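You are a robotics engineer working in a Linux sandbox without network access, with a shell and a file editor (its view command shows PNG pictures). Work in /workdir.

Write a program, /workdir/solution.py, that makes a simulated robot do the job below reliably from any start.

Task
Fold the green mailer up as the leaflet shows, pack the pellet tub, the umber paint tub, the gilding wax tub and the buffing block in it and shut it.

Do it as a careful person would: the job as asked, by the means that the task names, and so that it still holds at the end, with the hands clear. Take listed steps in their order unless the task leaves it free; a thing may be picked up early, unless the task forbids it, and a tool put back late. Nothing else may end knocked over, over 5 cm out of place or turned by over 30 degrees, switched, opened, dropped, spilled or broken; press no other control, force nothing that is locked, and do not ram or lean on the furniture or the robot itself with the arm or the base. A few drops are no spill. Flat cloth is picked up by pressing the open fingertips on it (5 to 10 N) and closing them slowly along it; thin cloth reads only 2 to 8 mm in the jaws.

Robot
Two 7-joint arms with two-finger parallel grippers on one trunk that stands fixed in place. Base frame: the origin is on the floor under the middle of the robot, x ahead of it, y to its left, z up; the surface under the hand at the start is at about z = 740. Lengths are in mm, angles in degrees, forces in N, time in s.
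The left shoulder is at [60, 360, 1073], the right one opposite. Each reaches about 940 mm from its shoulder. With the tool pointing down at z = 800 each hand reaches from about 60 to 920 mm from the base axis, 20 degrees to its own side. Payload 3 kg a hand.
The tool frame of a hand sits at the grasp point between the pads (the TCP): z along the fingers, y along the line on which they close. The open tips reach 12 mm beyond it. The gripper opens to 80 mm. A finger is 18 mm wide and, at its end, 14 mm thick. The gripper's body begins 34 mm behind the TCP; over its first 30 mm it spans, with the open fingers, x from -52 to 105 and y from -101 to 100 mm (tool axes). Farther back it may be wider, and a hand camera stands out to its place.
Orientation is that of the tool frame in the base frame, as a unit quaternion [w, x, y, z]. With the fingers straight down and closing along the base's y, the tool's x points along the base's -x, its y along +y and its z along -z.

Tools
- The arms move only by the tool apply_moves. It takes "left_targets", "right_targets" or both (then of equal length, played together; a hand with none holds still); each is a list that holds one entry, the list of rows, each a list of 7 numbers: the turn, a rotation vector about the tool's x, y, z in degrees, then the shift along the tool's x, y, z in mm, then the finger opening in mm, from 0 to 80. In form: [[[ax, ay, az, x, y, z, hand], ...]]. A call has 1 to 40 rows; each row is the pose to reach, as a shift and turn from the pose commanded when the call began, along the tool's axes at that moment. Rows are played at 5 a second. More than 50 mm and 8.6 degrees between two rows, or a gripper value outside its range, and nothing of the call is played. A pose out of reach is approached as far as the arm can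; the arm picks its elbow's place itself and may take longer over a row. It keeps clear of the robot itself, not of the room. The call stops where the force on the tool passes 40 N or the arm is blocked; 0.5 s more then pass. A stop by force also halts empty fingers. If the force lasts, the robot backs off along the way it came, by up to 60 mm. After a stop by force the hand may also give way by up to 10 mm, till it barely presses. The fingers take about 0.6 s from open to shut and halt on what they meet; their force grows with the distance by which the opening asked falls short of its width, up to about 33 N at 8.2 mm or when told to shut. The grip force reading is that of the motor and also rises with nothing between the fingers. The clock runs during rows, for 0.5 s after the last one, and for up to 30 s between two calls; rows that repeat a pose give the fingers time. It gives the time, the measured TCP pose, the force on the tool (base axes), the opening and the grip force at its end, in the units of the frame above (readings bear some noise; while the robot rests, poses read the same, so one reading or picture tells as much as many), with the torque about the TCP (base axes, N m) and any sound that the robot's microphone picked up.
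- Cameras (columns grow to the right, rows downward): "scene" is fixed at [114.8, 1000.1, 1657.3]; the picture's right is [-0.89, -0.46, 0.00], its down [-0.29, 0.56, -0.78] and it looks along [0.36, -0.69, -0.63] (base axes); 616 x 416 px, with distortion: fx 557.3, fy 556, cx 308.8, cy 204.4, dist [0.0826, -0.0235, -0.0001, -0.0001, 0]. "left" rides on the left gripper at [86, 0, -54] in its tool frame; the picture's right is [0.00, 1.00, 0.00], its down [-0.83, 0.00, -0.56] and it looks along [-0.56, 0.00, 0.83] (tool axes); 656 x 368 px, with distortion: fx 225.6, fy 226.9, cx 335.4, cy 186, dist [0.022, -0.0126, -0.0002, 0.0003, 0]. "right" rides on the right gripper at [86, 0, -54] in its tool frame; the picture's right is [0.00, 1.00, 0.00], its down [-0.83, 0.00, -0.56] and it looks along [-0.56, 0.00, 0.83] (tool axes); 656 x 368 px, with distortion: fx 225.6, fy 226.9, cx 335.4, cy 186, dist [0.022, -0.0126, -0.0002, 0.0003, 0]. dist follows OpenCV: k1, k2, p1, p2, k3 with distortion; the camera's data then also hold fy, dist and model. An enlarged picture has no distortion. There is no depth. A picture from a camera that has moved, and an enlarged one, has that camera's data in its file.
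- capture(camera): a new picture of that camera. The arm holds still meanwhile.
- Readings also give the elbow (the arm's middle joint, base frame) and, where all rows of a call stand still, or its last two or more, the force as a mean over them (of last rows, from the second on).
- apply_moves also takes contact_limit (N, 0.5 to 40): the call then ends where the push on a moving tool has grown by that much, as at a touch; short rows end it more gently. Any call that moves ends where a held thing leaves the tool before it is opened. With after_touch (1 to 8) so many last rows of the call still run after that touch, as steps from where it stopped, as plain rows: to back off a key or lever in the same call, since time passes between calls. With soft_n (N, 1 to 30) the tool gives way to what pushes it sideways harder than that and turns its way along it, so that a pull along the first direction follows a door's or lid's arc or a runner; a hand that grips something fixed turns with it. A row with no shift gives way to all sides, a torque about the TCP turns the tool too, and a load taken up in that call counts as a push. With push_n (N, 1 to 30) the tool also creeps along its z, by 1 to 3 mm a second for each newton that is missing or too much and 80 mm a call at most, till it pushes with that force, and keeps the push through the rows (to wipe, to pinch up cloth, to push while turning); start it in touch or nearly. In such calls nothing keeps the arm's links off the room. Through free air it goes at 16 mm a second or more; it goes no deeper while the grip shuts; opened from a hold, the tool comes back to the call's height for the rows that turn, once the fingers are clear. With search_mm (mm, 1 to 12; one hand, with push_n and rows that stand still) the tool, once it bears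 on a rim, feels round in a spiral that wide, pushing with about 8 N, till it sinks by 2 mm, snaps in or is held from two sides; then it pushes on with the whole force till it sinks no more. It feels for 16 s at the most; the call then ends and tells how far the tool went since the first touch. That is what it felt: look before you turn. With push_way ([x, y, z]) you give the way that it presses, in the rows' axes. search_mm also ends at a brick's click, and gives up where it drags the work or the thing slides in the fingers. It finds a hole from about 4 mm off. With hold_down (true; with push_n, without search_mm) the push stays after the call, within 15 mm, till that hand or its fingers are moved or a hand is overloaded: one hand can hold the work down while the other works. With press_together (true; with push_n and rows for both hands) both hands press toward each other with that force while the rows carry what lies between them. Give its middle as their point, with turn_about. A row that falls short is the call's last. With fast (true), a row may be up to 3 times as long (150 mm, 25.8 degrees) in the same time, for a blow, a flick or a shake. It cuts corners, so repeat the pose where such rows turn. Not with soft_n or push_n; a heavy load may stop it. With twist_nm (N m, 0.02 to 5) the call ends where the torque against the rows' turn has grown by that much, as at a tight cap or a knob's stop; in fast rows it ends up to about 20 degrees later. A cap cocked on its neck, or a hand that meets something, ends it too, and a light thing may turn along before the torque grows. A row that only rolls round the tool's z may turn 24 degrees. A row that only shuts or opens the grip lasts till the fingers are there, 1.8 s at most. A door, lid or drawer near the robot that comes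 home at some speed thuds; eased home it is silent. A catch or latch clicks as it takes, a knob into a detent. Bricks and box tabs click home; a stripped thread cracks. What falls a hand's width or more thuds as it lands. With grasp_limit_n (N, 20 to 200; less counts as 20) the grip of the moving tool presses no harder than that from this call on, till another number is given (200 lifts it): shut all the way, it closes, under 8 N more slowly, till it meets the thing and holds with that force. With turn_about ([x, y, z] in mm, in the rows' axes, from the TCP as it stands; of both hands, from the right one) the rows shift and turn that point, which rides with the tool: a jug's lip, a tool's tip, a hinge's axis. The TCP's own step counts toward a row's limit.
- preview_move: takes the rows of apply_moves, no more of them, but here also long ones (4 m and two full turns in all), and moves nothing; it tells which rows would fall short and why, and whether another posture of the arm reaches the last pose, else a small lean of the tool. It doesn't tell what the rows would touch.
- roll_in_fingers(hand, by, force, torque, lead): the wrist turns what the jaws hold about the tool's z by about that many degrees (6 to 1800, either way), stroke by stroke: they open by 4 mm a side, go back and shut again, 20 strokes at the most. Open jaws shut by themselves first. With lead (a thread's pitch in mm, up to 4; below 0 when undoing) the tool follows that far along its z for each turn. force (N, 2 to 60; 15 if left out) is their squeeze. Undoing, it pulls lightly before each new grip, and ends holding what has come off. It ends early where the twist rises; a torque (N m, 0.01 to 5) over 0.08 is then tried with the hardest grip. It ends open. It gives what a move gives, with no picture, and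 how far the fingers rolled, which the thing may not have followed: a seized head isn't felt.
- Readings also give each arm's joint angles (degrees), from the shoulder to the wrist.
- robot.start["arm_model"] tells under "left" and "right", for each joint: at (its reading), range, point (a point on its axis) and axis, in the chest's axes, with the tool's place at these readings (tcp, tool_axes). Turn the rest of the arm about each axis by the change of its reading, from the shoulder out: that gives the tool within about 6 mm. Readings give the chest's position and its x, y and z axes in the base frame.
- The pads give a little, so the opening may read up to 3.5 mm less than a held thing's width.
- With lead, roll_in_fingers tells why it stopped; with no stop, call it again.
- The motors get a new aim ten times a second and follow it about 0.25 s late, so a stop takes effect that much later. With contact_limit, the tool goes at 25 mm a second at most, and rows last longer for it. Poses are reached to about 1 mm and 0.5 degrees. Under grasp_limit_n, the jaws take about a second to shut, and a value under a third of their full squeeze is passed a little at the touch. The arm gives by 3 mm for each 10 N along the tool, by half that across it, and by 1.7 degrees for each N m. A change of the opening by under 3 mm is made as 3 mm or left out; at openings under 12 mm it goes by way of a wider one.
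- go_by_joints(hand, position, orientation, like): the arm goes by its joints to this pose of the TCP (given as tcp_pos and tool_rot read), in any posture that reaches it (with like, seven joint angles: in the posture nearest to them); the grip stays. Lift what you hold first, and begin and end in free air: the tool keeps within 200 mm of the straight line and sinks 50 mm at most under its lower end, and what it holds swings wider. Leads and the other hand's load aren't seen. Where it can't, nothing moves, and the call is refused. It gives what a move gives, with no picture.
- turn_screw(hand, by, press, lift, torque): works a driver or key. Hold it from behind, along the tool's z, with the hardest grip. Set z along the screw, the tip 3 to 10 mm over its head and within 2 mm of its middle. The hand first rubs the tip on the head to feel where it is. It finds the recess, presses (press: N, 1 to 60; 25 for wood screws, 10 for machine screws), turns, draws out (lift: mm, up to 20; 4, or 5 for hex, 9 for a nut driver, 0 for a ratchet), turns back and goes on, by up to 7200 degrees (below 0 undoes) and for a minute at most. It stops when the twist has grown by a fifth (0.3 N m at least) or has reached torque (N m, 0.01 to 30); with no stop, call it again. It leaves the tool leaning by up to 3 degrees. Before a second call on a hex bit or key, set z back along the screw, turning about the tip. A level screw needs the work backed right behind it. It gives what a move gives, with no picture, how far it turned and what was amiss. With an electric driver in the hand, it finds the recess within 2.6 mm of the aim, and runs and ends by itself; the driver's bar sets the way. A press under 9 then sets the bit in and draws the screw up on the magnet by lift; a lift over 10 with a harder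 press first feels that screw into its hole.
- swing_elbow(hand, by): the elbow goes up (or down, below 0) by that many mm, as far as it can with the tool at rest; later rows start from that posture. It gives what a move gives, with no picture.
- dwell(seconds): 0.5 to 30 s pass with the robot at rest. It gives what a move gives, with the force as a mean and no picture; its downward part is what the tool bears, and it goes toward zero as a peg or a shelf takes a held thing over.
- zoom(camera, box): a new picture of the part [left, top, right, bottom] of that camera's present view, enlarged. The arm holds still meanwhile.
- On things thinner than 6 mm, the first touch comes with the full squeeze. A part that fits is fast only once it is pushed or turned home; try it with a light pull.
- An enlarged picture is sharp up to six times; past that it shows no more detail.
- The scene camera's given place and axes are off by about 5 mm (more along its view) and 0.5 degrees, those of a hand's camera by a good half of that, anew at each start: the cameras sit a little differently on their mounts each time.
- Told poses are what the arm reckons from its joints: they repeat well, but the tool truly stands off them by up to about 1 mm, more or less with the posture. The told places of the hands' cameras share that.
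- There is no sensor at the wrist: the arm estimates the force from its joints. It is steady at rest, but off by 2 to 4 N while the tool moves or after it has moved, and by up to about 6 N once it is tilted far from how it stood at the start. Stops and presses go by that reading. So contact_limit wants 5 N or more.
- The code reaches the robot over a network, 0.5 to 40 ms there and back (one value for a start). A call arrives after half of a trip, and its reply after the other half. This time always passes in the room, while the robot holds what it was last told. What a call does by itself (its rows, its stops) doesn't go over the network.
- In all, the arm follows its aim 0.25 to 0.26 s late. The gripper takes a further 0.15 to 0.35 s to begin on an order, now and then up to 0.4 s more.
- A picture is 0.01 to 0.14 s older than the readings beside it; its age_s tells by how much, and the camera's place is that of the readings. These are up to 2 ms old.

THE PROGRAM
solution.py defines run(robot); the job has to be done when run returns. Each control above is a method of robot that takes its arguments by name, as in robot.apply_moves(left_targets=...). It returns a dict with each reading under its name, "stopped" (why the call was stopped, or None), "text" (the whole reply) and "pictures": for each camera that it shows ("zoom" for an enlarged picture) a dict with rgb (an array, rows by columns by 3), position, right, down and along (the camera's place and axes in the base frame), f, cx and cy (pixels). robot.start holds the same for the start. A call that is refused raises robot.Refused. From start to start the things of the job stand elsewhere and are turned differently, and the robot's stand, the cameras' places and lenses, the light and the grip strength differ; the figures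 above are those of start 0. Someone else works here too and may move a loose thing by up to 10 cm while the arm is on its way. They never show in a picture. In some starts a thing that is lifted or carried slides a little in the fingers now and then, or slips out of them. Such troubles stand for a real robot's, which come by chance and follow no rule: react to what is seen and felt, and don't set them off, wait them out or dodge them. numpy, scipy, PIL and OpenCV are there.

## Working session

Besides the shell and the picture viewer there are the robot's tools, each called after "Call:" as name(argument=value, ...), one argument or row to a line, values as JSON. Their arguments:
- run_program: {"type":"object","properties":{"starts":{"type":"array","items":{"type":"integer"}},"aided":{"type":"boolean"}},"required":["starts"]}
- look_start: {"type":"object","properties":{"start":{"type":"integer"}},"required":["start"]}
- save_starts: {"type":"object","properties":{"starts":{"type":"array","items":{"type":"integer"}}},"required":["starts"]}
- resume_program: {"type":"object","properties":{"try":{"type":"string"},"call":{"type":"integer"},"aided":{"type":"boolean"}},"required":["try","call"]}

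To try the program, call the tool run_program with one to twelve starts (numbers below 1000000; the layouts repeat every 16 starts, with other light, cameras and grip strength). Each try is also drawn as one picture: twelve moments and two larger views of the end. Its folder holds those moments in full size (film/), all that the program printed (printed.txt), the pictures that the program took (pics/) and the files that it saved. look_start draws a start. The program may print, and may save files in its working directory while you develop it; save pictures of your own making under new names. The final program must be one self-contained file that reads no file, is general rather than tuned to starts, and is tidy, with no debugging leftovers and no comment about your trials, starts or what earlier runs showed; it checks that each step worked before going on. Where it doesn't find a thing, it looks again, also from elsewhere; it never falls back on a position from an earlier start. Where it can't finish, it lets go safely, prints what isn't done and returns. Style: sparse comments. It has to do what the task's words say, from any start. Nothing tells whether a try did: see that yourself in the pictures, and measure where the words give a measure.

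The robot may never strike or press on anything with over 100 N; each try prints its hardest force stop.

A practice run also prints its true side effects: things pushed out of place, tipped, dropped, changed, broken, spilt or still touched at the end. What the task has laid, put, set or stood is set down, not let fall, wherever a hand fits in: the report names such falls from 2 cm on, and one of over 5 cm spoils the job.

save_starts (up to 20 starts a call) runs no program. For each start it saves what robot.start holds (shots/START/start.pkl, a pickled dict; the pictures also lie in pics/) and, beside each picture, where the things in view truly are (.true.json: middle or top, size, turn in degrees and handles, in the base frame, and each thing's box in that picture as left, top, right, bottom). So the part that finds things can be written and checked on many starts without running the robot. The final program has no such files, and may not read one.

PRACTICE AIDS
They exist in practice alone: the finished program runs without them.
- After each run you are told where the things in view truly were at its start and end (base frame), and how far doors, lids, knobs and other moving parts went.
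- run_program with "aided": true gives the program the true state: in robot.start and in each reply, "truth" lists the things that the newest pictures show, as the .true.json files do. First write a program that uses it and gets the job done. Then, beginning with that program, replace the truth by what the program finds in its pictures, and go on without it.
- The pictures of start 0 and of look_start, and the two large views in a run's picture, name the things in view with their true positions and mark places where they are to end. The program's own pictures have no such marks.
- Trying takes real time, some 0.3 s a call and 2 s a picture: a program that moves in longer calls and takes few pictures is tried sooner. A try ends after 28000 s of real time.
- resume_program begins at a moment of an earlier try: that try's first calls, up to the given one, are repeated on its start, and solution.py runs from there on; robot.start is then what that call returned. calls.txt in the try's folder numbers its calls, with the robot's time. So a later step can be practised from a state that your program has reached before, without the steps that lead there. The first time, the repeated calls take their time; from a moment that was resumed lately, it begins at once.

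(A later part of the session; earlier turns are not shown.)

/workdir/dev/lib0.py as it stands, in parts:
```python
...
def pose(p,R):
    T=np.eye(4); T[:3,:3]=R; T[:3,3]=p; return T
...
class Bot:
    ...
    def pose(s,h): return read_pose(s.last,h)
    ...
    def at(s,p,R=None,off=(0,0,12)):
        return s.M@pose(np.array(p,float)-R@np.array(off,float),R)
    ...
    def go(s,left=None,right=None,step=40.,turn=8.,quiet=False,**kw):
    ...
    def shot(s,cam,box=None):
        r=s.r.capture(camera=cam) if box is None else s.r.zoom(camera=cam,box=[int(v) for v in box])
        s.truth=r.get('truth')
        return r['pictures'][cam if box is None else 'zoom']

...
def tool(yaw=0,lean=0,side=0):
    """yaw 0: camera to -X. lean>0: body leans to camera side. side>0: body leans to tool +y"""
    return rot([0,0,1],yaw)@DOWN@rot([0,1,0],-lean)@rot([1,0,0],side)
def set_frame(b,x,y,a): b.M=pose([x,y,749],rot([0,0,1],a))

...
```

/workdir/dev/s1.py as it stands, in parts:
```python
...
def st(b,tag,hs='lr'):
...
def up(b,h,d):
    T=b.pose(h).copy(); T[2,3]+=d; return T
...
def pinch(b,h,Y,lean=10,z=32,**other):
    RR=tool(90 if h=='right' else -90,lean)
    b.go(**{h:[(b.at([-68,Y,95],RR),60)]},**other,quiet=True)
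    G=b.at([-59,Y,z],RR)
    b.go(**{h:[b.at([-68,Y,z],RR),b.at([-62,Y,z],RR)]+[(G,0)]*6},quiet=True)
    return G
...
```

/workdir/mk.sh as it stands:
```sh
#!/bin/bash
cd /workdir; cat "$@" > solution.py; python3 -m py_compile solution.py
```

```bash
cd /workdir && cat dev/lib0.py && cat dev/s1.py && cat dev/e4.py && cat runs/027_start9/calls.txt | tail -20
```

```text
import json, pickle, time
import numpy as np, cv2
from scipy.spatial.transform import Rotation as Rot, Slerp

def unit(v):
    v=np.asarray(v,float); return v/np.linalg.norm(v)
def pose(p,R):
    T=np.eye(4); T[:3,:3]=R; T[:3,3]=p; return T
def frame(z,x):
    z=unit(z); x=unit(np.asarray(x,float)-z*np.dot(x,z)); return np.column_stack([x,np.cross(z,x),z])
def rot(axis,deg): return Rot.from_rotvec(unit(axis)*np.radians(deg)).as_matrix()
DOWN=frame([0,0,-1],[-1,0,0])
def read_pose(r,h):
    w,x,y,z=r[h+'_tool_rot']; return pose(r[h+'_tcp_pos'],Rot.from_quat([x,y,z,w]).as_matrix())
def blend(A,B,t):
    rv=Rot.from_matrix(A[:3,:3].T@B[:3,:3]).as_rotvec()
    return pose(A[:3,3]*(1-t)+B[:3,3]*t,A[:3,:3]@Rot.from_rotvec(rv*t).as_matrix())
def split(h,R):
    z=R[:,2]; ax=np.cross([0,0,-1],z); n=np.linalg.norm(ax)
    sw=ax/n*np.arctan2(n,-z[2]) if n>1e-9 else np.zeros(3)
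    x=Rot.from_rotvec(-sw).apply(R[:,0]); lo=-225 if h=='left' else -135
    return np.r_[np.degrees(sw[:2]),(np.degrees(np.arctan2(-x[1],-x[0]))-lo)%360+lo]
def between(h,A,B,t):
    a=split(h,A[:3,:3])*(1-t)+split(h,B[:3,:3])*t
    return pose(A[:3,3]*(1-t)+B[:3,3]*t,Rot.from_rotvec([a[0],a[1],0],degrees=True).as_matrix()@rot([0,0,1],a[2])@DOWN)
def span(h,A,B):
    P=[between(h,A,B,t) for t in np.linspace(0,1,7)]
    return np.linalg.norm(A[:3,3]-B[:3,3]),6*max(gap(p,q)[1] for p,q in zip(P,P[1:]))
def gap(A,B):
    return np.linalg.norm(A[:3,3]-B[:3,3]),np.degrees(Rot.from_matrix(A[:3,:3].T@B[:3,:3]).magnitude())

class Bot:
    def __init__(s,robot):
        s.r=robot; s.last=robot.start; s.M=np.eye(4); s.k={h:Kin(robot.start if 'arm_model' in robot.start else pickle.load(open('/workdir/shots/9/start.pkl','rb')),h) for h in ('left','right')}
        s.cmd={h:read_pose(robot.start,h) for h in ('left','right')}
        s.grip={h:float(np.clip(robot.start[h+'_grip_width'],0,80)) for h in s.cmd}
        for h in s.grip:
            if s.grip[h]<1.5: s.grip[h]=0.0
    def pose(s,h): return read_pose(s.last,h)
    def tip(s,h): return (np.linalg.inv(s.M)@s.pose(h)@[0,0,12,1])[:3]
    def at(s,p,R=None,off=(0,0,12)):
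        return s.M@pose(np.array(p,float)-R@np.array(off,float),R)
    def state(s,tag='',cam='scene',box=None):
        if cam: s.shot(cam,box)
        else: s.truth=s.last.get('truth')
        o=[]
        for t in s.truth or []:
            n=t['name']
            if n=='green mailer': o.insert(0,f"M{t['centre']} y{t['yaw']+90} t{t['tilt']}")
            elif 'now' in t and abs(t['now'])>0.5: o.append(''.join(w[0] for w in n.split()[2:]).upper()+f"={t['now']:.0f}")
        print('##',tag,' '.join(o[:1]+sorted(o[1:])))
    def q(s,h): return np.array(s.last[h+'_joint angles'])
    def clear(s): return '%d/%s'%clearance(s.k['left'],s.q('left'),s.k['right'],s.q('right'))
    def force(s,h): return np.array(s.last[h+'_contact_force'])
    def rows(s,h,seq):
        inv=np.linalg.inv(s.cmd[h]); out=[]
        for T,g in seq:
            D=inv@T
            out.append([float(v) for v in (*np.degrees(Rot.from_matrix(D[:3,:3]).as_rotvec()),*D[:3,3],g)])
        return out
    def go(s,left=None,right=None,step=40.,turn=8.,quiet=False,**kw):
        plan={}
        for h,p in (('left',left),('right',right)):
            if p is None: continue
            if not isinstance(p,list): p=[p]
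            g=s.grip[h]; q=[]
            for w in p:
                if isinstance(w,tuple): T,g=w
                else: T=w
                q.append((s.cmd[h] if T is None else T,g))
            plan[h]=q
        n=max(len(q) for q in plan.values())
        for q in plan.values(): q+= [q[-1]]*(n-len(q))
        seq={h:[] for h in plan}; prev={h:(s.cmd[h],s.grip[h]) for h in plan}
        for i in range(n):
            k=1
            for h in plan:
                d,a=span(h,prev[h][0],plan[h][i][0]); k=max(k,int(np.ceil(d/step-1e-6)),int(np.ceil(a/turn-1e-6)))
            for h in plan:
                for j in range(1,k+1):
                    seq[h].append((between(h,prev[h][0],plan[h][i][0],j/k),plan[h][i][1]))
                prev[h]=plan[h][i]
        N=len(next(iter(seq.values())))
        for a in range(0,N,40):
            args={h+'_targets':[s.rows(h,seq[h][a:a+40])] for h in seq}
            s.last=r=s.r.apply_moves(**args,**kw)
            for h in seq: s.cmd[h],s.grip[h]=seq[h][a:a+40][-1]
            for h in seq:
                d,an=gap(s.cmd[h],s.pose(h))
                if (d>6+0.5*np.linalg.norm(s.force(h)) or an>6) and 'push_n' not in kw and not r['stopped']: print('SHORT',h,round(d,1),round(an,1)); s.cmd[h]=s.pose(h) if 'out of reach' in r['text'] else s.cmd[h]; assert d<25 and an<15,r['text'][-300:]
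            extra=[l for l in r['text'].split('\n') if not l.startswith(('time_s','left_','right_','chest','left joints','right joints'))]
            extra=[l for l in extra if not l.startswith('stops so far')]
            if extra: print('  >>',' | '.join(extra)[:400])
            if r['stopped'] or 'push_n' in kw or 'soft_n' in kw:
                for h in (s.cmd if r['stopped'] and 'force on the tool' in r['stopped'] else seq): s.cmd[h]=s.pose(h)
            if not quiet:
                for h in seq:
                    d,an=gap(s.cmd[h],s.pose(h))
                    print(f"t{r['time_s']:.1f} {h[0]} p{np.round(s.tip(h),1)} err {d:.1f}/{an:.1f} F{s.force(h)} w{r[h+'_grip_width']:.0f} c{s.clear()}",'STOP' if r['stopped'] else '')
            if r['stopped']: return r
        return r
    def shot(s,cam,box=None):
        r=s.r.capture(camera=cam) if box is None else s.r.zoom(camera=cam,box=[int(v) for v in box])
        s.truth=r.get('truth')
        return r['pictures'][cam if box is None else 'zoom']

def project(pic,P):
    P=np.atleast_2d(np.asarray(P,float))-pic['position']
    x,y,z=P@pic['right'],P@pic['down'],P@pic['along']
    x,y=x/z,y/z
    if 'dist' in pic:
        k1,k2,p1,p2,k3=pic['dist']; r2=x*x+y*y; k=1+k1*r2+k2*r2**2+k3*r2**3
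        x,y=x*k+2*p1*x*y+p2*(r2+2*x*x),y*k+p1*(r2+2*y*y)+2*p2*x*y
    return np.column_stack([pic['f']*x+pic['cx'],pic.get('fy',pic['f'])*y+pic['cy']])

def tool(yaw=0,lean=0,side=0):
    """yaw 0: camera to -X. lean>0: body leans to camera side. side>0: body leans to tool +y"""
    return rot([0,0,1],yaw)@DOWN@rot([0,1,0],-lean)@rot([1,0,0],side)
def set_frame(b,x,y,a): b.M=pose([x,y,749],rot([0,0,1],a))

class Kin:
    def __init__(s,start,h):
        m=start['arm_model'][h]; C=np.array(start['chest axes']).T; c=np.array(start['chest position'])
        s.q0=np.array(m['at']); s.lim=np.array(m['range'])
        s.P=P=np.array(m['point'])@C.T+c; A=np.array(m['axis'])@C.T; s.A=A=A/np.linalg.norm(A,axis=1)[:,None]
        s.T0=T=read_pose(start,h)
        W=P[4]; f=A[4]*np.sign(A[4]@(W-P[3])); n=A[5]
        b=[(2,P[0]+(P[2]-P[0])*t,65) for t in np.linspace(0,.8,5)]
        b+=[(3,P[3]+A[3]*t,62) for t in (-55,0,55)]
        b+=[(4,W-f*t,57) for t in (340,300,260,220)]
        b+=[(4,W-f*t+n*o,r) for t,o,r in ((180,35,50),(140,65,40),(100,80,35),(60,85,35),(0,80,48))]
        b+=[(5,W+n*o,50) for o in (-5,40)]
        up=-T[:3,2]
        b+=[(5,T[:3,3]+up*t,47) for t in (175,210,230)]+[(5,(W+T[:3,3]+up*207)/2,50)]
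        b+=[(6,T[:3,3]+up*t,46) for t in (125,150)]
        loc=[((0,y,z),r) for y in (-78,-52,-26,0,26,52,78) for z,r in ((-57,26),(-82,29))]+[((-36,0,-64),25),((95,0,-66),21),((60,0,-83),8)]
        loc+=[((-40,-45,-128),30),((0,75,-112),22)]
        b+=[(6,T[:3,:3]@p+T[:3,3],r) for p,r in loc]
        s.link=np.array([k for k,_,_ in b]); s.C=np.array([p for _,p,_ in b]); s.r=np.array([r for *_,r in b],float)
    def chain(s,q):
        T=np.eye(4); out=[]
        for a,p,d in zip(s.A,s.P,np.radians(q-s.q0)):
            R=cv2.Rodrigues(a*d)[0]; T=T@pose(p-R@p,R); out.append(T)
        return np.array(out)
    def balls(s,q):
        G=s.chain(q)[s.link]; return np.einsum('nij,nj->ni',G[:,:3,:3],s.C)+G[:,:3,3]
    def ik(s,T,q,it=60):
        q=np.array(q,float)
        for _ in range(it):
            G=s.chain(q); E=G[-1]@s.T0
            e=np.r_[(T[:3,3]-E[:3,3])/300,cv2.Rodrigues(T[:3,:3]@E[:3,:3].T)[0].ravel()]
            if np.abs(e).max()<5e-4: return q,True
            a=np.einsum('nij,nj->ni',G[:,:3,:3],s.A); p=np.einsum('nij,nj->ni',G[:,:3,:3],s.P)+G[:,:3,3]
            J=np.vstack([np.cross(a,E[:3,3]-p).T/300,a.T])
            e*=min(1,.15/np.linalg.norm(e))
            q=np.clip(q+np.degrees(J.T@np.linalg.solve(J@J.T+1e-3*np.eye(6),e)),s.lim[:,0]+2,s.lim[:,1]-2)
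        return q,False
def clearance(kl,ql,kr,qr):
    d=np.linalg.norm(kl.balls(ql)[:,None]-kr.balls(qr)[None],axis=2)-kl.r[:,None]-kr.r[None]
    i,j=np.unravel_index(d.argmin(),d.shape); return round(d.min()),f'{kl.link[i]+1}{kr.link[j]+1}'
def ang(b,name):
    v=[t['now'] for t in b.last['truth'] if t['name']=='green mailer '+name]
    return v[0] if v else None
def true_frame(b):
    t=[t for t in b.last['truth'] if t['name']=='green mailer'][0]
    set_frame(b,t['centre'][0],t['centre'][1],t['yaw']+90)
def look(b,cam,P,w=100,tag=None):
    p0=b.r.start['pictures'].get(cam) if cam=='scene' else None
    if cam=='scene': pic=b.scene
    else:
        T=b.pose(cam); R=T[:3,:3]; pic=dict(position=T[:3,3]+R@[86,0,-54],right=R@[0,1,0],down=R@[-.827,0,-.562],along=R@[-.562,0,.827],f=225.6,cx=335.4,cy=186)
    u,v=project(pic,(b.M@[*P,1])[:3])[0]; h=w*.56
    u=np.clip(u,w/2,610-w/2); v=np.clip(v,h/2,366-h/2)
    return b.shot(cam,[u-w/2,v-h/2,u+w/2,v+h/2])

def ab(n): return ''.join(w[0] for w in n.split()[2:]).upper()
def st(b,tag,hs='lr'):
    d={t['name']:t for t in b.last.get('truth') or []}
    m=d.get('green mailer')
    s=' '.join(f"{ab(n)}={t['now']:.0f}" for n,t in sorted(d.items()) if 'now' in t and abs(t['now'])>.5 and 'mailer' in n)
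    f=' '.join(f"{h[0]}{np.round(b.tip(h)).astype(int)}F{np.round(b.force(h)).astype(int)}" for h in('left','right') if h[0] in hs)
    if m:
        c=(np.linalg.inv(b.M)@[*m['centre'],1])[:3]; a=np.degrees(np.arctan2(b.M[1,0],b.M[0,0]))
        m=f"M{np.round(c).astype(int)}y{m['yaw']+90-a:.0f}t{m['tilt']}"
    print('#',tag,m,s,f,b.clear())
def up(b,h,d):
    T=b.pose(h).copy(); T[2,3]+=d; return T
def about(b,T,p,axis,deg):
    R=rot(axis,deg); p=np.array(p,float)
    return b.M@pose(p-R@p,R)@np.linalg.inv(b.M)@T
def drag(b):
    true_frame(b); x0=b.M[0,3]
    b.go(left=b.at([60,0,240],tool(0,-25)),quiet=True); b.shot('left')
    RL=tool(0,0)
    b.go(left=(b.at([45,0,10],RL),80),quiet=True)
    b.go(left=[b.at([45,0,-1],RL)]*3,step=3,quiet=True)
    b.go(left=b.at([-35,0,-1],RL),step=8,quiet=True)
    b.go(left=b.at([-35,0,30],RL),quiet=True); st(b,'drag')
    true_frame(b)
def front(b):
    RL=tool(180,20); o=(9,0,12)
    def R(x,z,lean=0): return b.at([x,-25,z],tool(0,lean),(-9,0,12))
    b.go(left=[b.at([0,20,60],tool(-90)),(b.at([26,20,20],RL,o),80)],quiet=True)
    b.go(left=[b.at([26,20,-3],RL,o)]*3,step=3,quiet=True)
    b.go(right=[(R(-170,120,30),0),R(-150,-20,40),R(-112,-8,40)],step=30,quiet=True)
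    pts=[]
    for a in list(range(0,131,10))+[133]*3:
        c,s=np.cos(np.radians(a)),np.sin(np.radians(a))
        pts.append(R(-59-48*c-1.5*s,1.5+48*s-1.5*c,40))
    b.go(right=pts,step=10,quiet=True); st(b,'push')
    b.last=b.r.dwell(seconds=8)
    b.go(right=[pts[10],pts[7],R(-115,40,40),R(-125,110,20)],step=25,quiet=True); st(b,'rel')
    b.go(left=b.at([60,20,130],tool(180,20),o),quiet=True)
def cen(b,*ns): print('   ',[(ab(t['name']),np.round((np.linalg.inv(b.M)@[*t['centre'],1])[:3]).astype(int).tolist()) for t in b.last['truth'] if ab(t['name']) in ns])
def pinch(b,h,Y,lean=10,z=32,**other):
    RR=tool(90 if h=='right' else -90,lean)
    b.go(**{h:[(b.at([-68,Y,95],RR),60)]},**other,quiet=True)
    G=b.at([-59,Y,z],RR)
    b.go(**{h:[b.at([-68,Y,z],RR),b.at([-62,Y,z],RR)]+[(G,0)]*6},quiet=True)
    return G
HOOK=tool(0,0,58); HO=(9,40,-12)
def hook_at(b,a,d=186):
    c,s=np.cos(np.radians(a)),np.sin(np.radians(a))
    return b.at([59+d*c+1.5*s,82.5,1.5+d*s-1.5*c],HOOK,HO)
def back1(b):
    b.go(left=[(b.at([190,120,220],tool(0,-10)),80)],quiet=True); b.shot('left')
    G=pinch(b,'right',50,left=[b.at([250,170,70],HOOK,HO)])
    b.go(right=about(b,G,(0,-149,0),(1,0,0),18),quiet=True); st(b,'roll')
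    b.go(left=[b.at([247,140,51],HOOK,HO),b.at([247,76,51],HOOK,HO)],quiet=True); st(b,'in')
    b.go(right=[about(b,G,(0,-149,0),(1,0,0),14),G,G],left=[b.at([247,76,51],HOOK,HO),b.at([241,83,51],HOOK,HO)],step=12,quiet=True); st(b,'unroll')
    b.go(right=[(G,50)]*3+[b.at([-66,50,85],tool(90,10))],quiet=True); st(b,'free')
    RH=tool(0,0)
    b.go(right=[(b.at([0,-15,85],RH),80),b.at([0,-15,25],RH)],quiet=True)
    b.go(right=[b.at([0,-15,-3],RH)]*3,left=[hook_at(b,15.5)],step=5,quiet=True); st(b,'hold')
    a0=15.5
    for A in (40,70,92):
        b.go(left=[hook_at(b,a) for a in np.linspace(a0,A,5)[1:]],step=15,quiet=True); st(b,A); a0=A
    b.shot('scene')
    b.go(left=[hook_at(b,a) for a in (80,60,42)],step=25,quiet=True); st(b,'rel')
def back2(b):
    RH=tool(90,0)
    b.go(right=[b.at([0,-15,80],tool(0,0)),b.at([-20,-120,90],tool(20,0)),(b.at([0,-197,80],RH),70),b.at([0,-197,12],RH)],quiet=True)
    b.go(right=[b.at([0,-197,-4],RH)]*3,step=5,quiet=True); st(b,'hold')
    a0=42
    for A in (70,100,120,130,138):
        b.go(left=[hook_at(b,a) for a in np.linspace(a0,A,5)[1:]],step=15,quiet=True); st(b,A); a0=A
    b.last=b.r.dwell(seconds=10); st(b,'dwell')
    b.shot('scene')
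    b.go(left=[hook_at(b,a) for a in (115,100,80,65)],step=25,quiet=True); st(b,'rel')

def run(robot):
    b=Bot(robot); set_frame(b,497,162,2)
    back2(b)
19 51.6 s apply_moves
20 54.5 s apply_moves
21 57.1 s apply_moves
22 61.2 s apply_moves
23 63.4 s apply_moves
24 65.5 s apply_moves
25 67.6 s apply_moves
26 69.8 s apply_moves
27 69.8 s capture
28 72.1 s apply_moves
29 75.8 s apply_moves
30 77.5 s apply_moves
31 79.7 s apply_moves
32 81.8 s apply_moves
33 84.7 s apply_moves
34 86.0 s apply_moves
35 87.3 s apply_moves
36 97.8 s dwell
37 97.9 s capture
38 100.4 s apply_moves
```

View /workdir/pics/leaf.png

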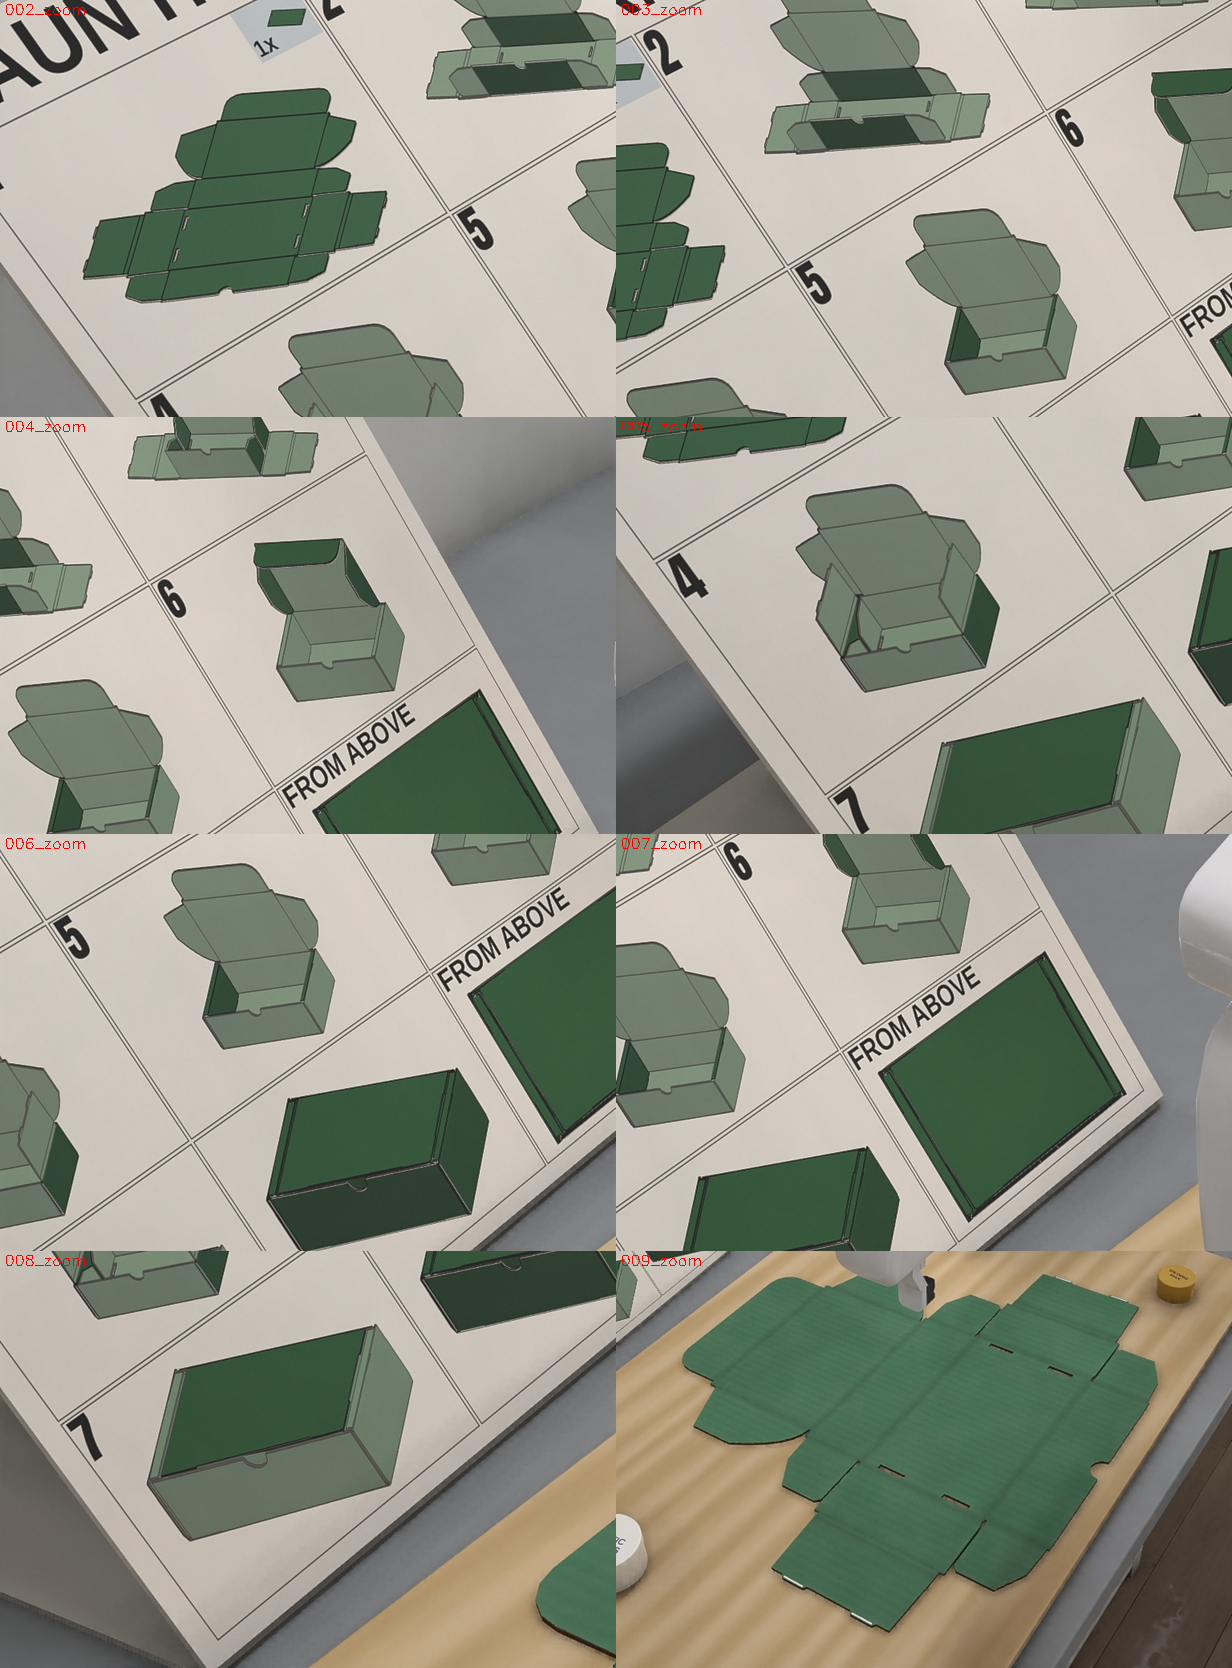

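```bash
cd /workdir && ls runs/027_start9 runs/027_start9/film runs/027_start9/pics && cat runs/027_start9/printed.txt && cat dev/an.py
```

```text
runs/027_start9:
calls.txt
film
film.png
pics
printed.txt
solution.py

runs/027_start9/film:
00_36s.png
01_43s.png
02_48s.png
03_54s.png
04_61s.png
05_68s.png
06_76s.png
07_82s.png
08_87s.png
09_98s.png
10_98s.png
11_100s.png

runs/027_start9/pics:
053_scene.json
053_scene.png
SHORT right 7.3 0.2
# hold M[-4 -2  1]y0t0 L=1 RBE=1 RLW=1 l[207  40 147]F[1 0 0] r[   0 -197    3]F[-9 -8 32] 296/36
# 70 M[-4 -2  2]y0t0 BW=66 L=4 RBE=1 RLW=1 l[133  41 197]F[ 2 -1 -1] r[   0 -197    3]F[-8 -8 32] 296/36
# 100 M[-4 -1  2]y0t0 BW=95 L=7 RBE=1 RLW=1 l[ 37  42 206]F[ 4 -1  0] r[   0 -197    3]F[-7 -7 31] 190/66
# 120 M[-4 -1  2]y0t0 FW=75 L=7 RBE=1 RLW=1 l[-24  42 185]F[ 2 -2  1] r[   0 -197    3]F[-7 -6 31] 118/66
# 130 M[-4 -1  1]y0t0 FW=75 L=7 RLW=1 l[-50  42 166]F[ 3 -2  3] r[   0 -197    3]F[-6 -6 31] 90/66
# 138 M[-4 -1  1]y0t0 FW=75 L=11 RBE=-1 RLW=1 l[-69  42 148]F[ 3 -1  2] r[   0 -197    3]F[-7 -6 31] 70/66
# dwell M[-4 -1  1]y0t0 FW=75 L=10 RBE=-3 RLW=1 l[-69  42 148]F[3 0 3] r[   1 -196    3]F[-5 -5 30] 71/66
# rel M[-4 -1  2]y0t0 BW=79 LLW=1 L=1 RBE=-1 RLW=1 l[149  41 190]F[0 0 3] r[   1 -196    3]F[-6 -4 30] 295/36
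import sys; sys.path.insert(0,'/workdir/dev')
from lib0 import *
def load(f):
    f=f[:-4] if f.endswith('.png') else f
    d=json.load(open(f+'.json')); d={k:(np.array(v) if isinstance(v,list) else v) for k,v in d.items()}
    d['rgb']=cv2.imread(f+'.png')[:,:,::-1]; return d
def ortho(pic,o,ex,ey,xr,yr,s):
    xs=np.arange(xr[0],xr[1],1/s); ys=np.arange(yr[0],yr[1],1/s)
    X,Y=np.meshgrid(xs,ys); P=np.array(o)+X[...,None]*np.array(ex)+Y[...,None]*np.array(ey)
    uv=project(pic,P.reshape(-1,3)).reshape(*X.shape,2).astype(np.float32)
    return cv2.remap(np.ascontiguousarray(pic['rgb'][:,:,::-1]),uv[...,0],uv[...,1],cv2.INTER_CUBIC)
def grid(im,xr,yr,s,d=10):
    o=im.copy()
    for x in range(int(np.ceil(xr[0]/d))*d,int(xr[1]),d):
        u=int(round((x-xr[0])*s)); cv2.line(o,(u,0),(u,im.shape[0]),(0,0,255),1)
    for y in range(int(np.ceil(yr[0]/d))*d,int(yr[1]),d):
        v=int(round((y-yr[0])*s)); cv2.line(o,(0,v),(im.shape[1],v),(0,0,255),1)
    o=cv2.addWeighted(o,.25,im,.75,0)
    for x in range(int(np.ceil(xr[0]/d/2))*d*2,int(xr[1]),2*d): cv2.putText(o,str(x),(int((x-xr[0])*s)-10,12),0,.4,(255,0,0),1)
    for y in range(int(np.ceil(yr[0]/d/2))*d*2,int(yr[1]),2*d): cv2.putText(o,str(y),(0,int((y-yr[0])*s)+4),0,.4,(255,0,0),1)
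    return o
```

View /workdir/runs/027_start9/film.png

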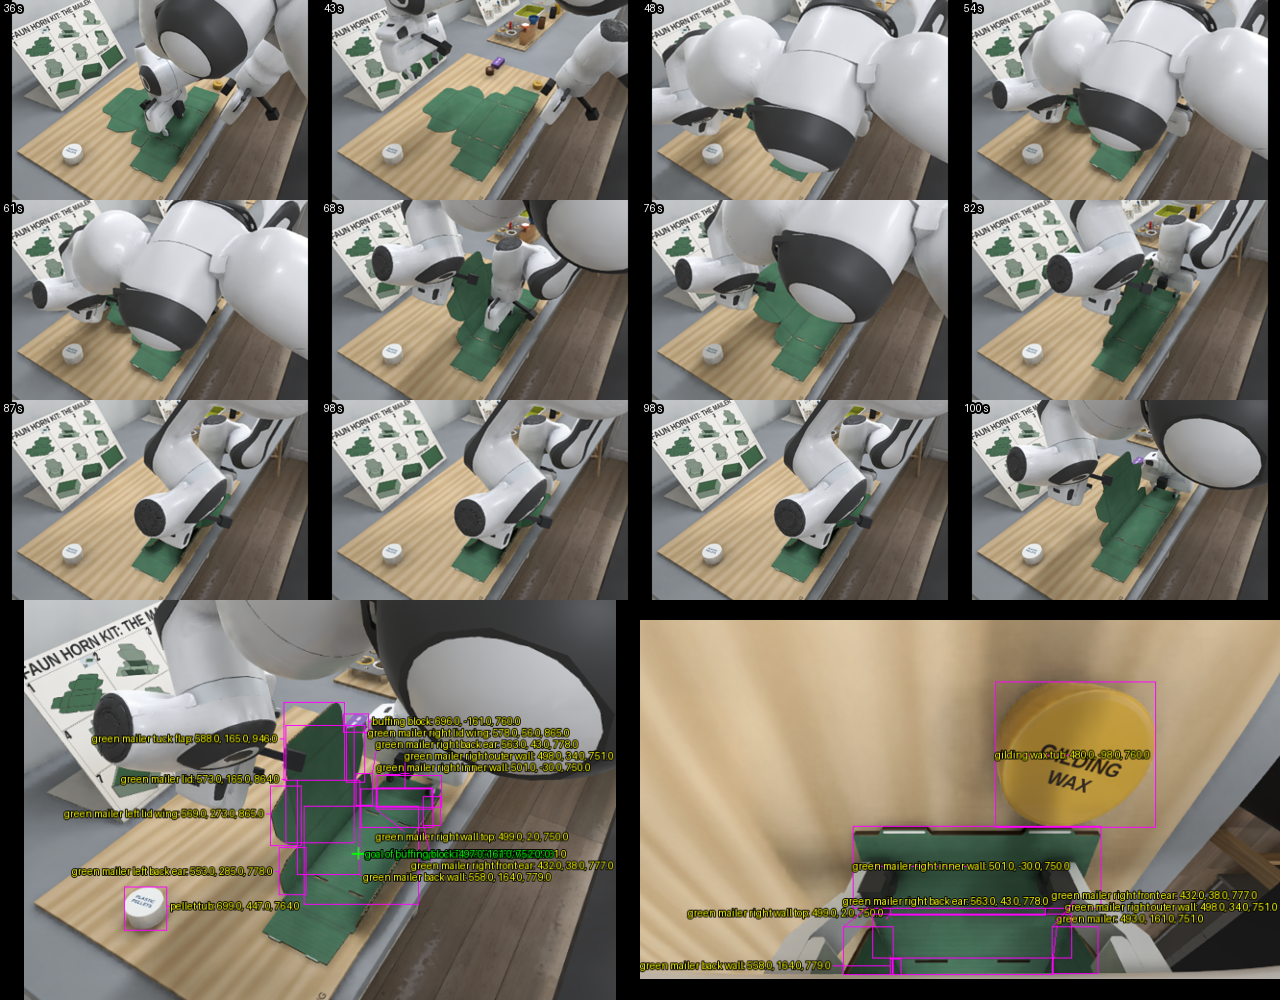

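```bash
cd /workdir
cat > dev/s2.py <<'E'

HAND={1:'left',-1:'right'}
def put(b,sg,p,yaw=0,lean=0,side=0,off=(0,0,12)):
    return b.at([p[0],sg*p[1],p[2]],tool(sg*yaw,lean,sg*side),(off[0],sg*off[1],off[2]))
def ear_pose(b,sg,end,phi,wall,r=42,z=28):
    c,s=np.cos(np.radians(phi)),np.sin(np.radians(phi))
    k=11.5
    x=end*(59+35/np.tan(np.radians(wall))-r*s+k*c); y=95+r*c+k*s
    t=np.clip(phi/90,0,1)
    if end>0: return put(b,sg,(x,y,z+3),-50*(1-t),25-13*t,0,(0,-47,12))
    return put(b,sg,(x,y,z),0,0,0,(0,-47,12))
def lift(T,d):
    T=T.copy(); T[2,3]+=d; return T
def shift(b,T,d):
    T=T.copy(); T[:3,3]+=b.M[:3,:3]@np.array(d,float); return T
def ears(b,sg,top=138):
    h=HAND[sg]
    for end,wall in ((-1,90),(1,79)):
        P=lambda a: ear_pose(b,sg,end,a,wall)
        S=shift(b,P(-10),(0,sg*35,0))
        b.go(**{h:[(lift(S,70),80),S,P(-10)]},quiet=True)
        b.go(**{h:[P(a) for a in range(0,91,15)]},step=15,quiet=True); st(b,90)
        b.go(**{h:[P(a) for a in np.linspace(90,top,5)[1:]]},step=15,quiet=True); st(b,top)
        b.last=b.r.dwell(seconds=6)
        b.go(**{h:[P(110),P(85),P(60),lift(shift(b,P(60),(0,sg*30,0)),70)]},step=25,quiet=True); st(b,'rel')
E
cat > dev/e5.py <<'E'

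def run(robot):
    b=Bot(robot); set_frame(b,493,161,2)
    b.go(right=up(b,'right',100),left=shift(b,b.pose('left'),(20,130,0)),quiet=True)
    b.go(left=[put(b,1,(40,260,200)),put(b,1,(-60,200,180),0,-15)],quiet=True); b.shot('left')
    G=pinch(b,'right',-55); st(b,'pinch')
    ears(b,1)
    b.shot('left')
E
./mk.sh dev/lib0.py dev/s1.py dev/s2.py dev/e5.py
```

```text
(no output)
```

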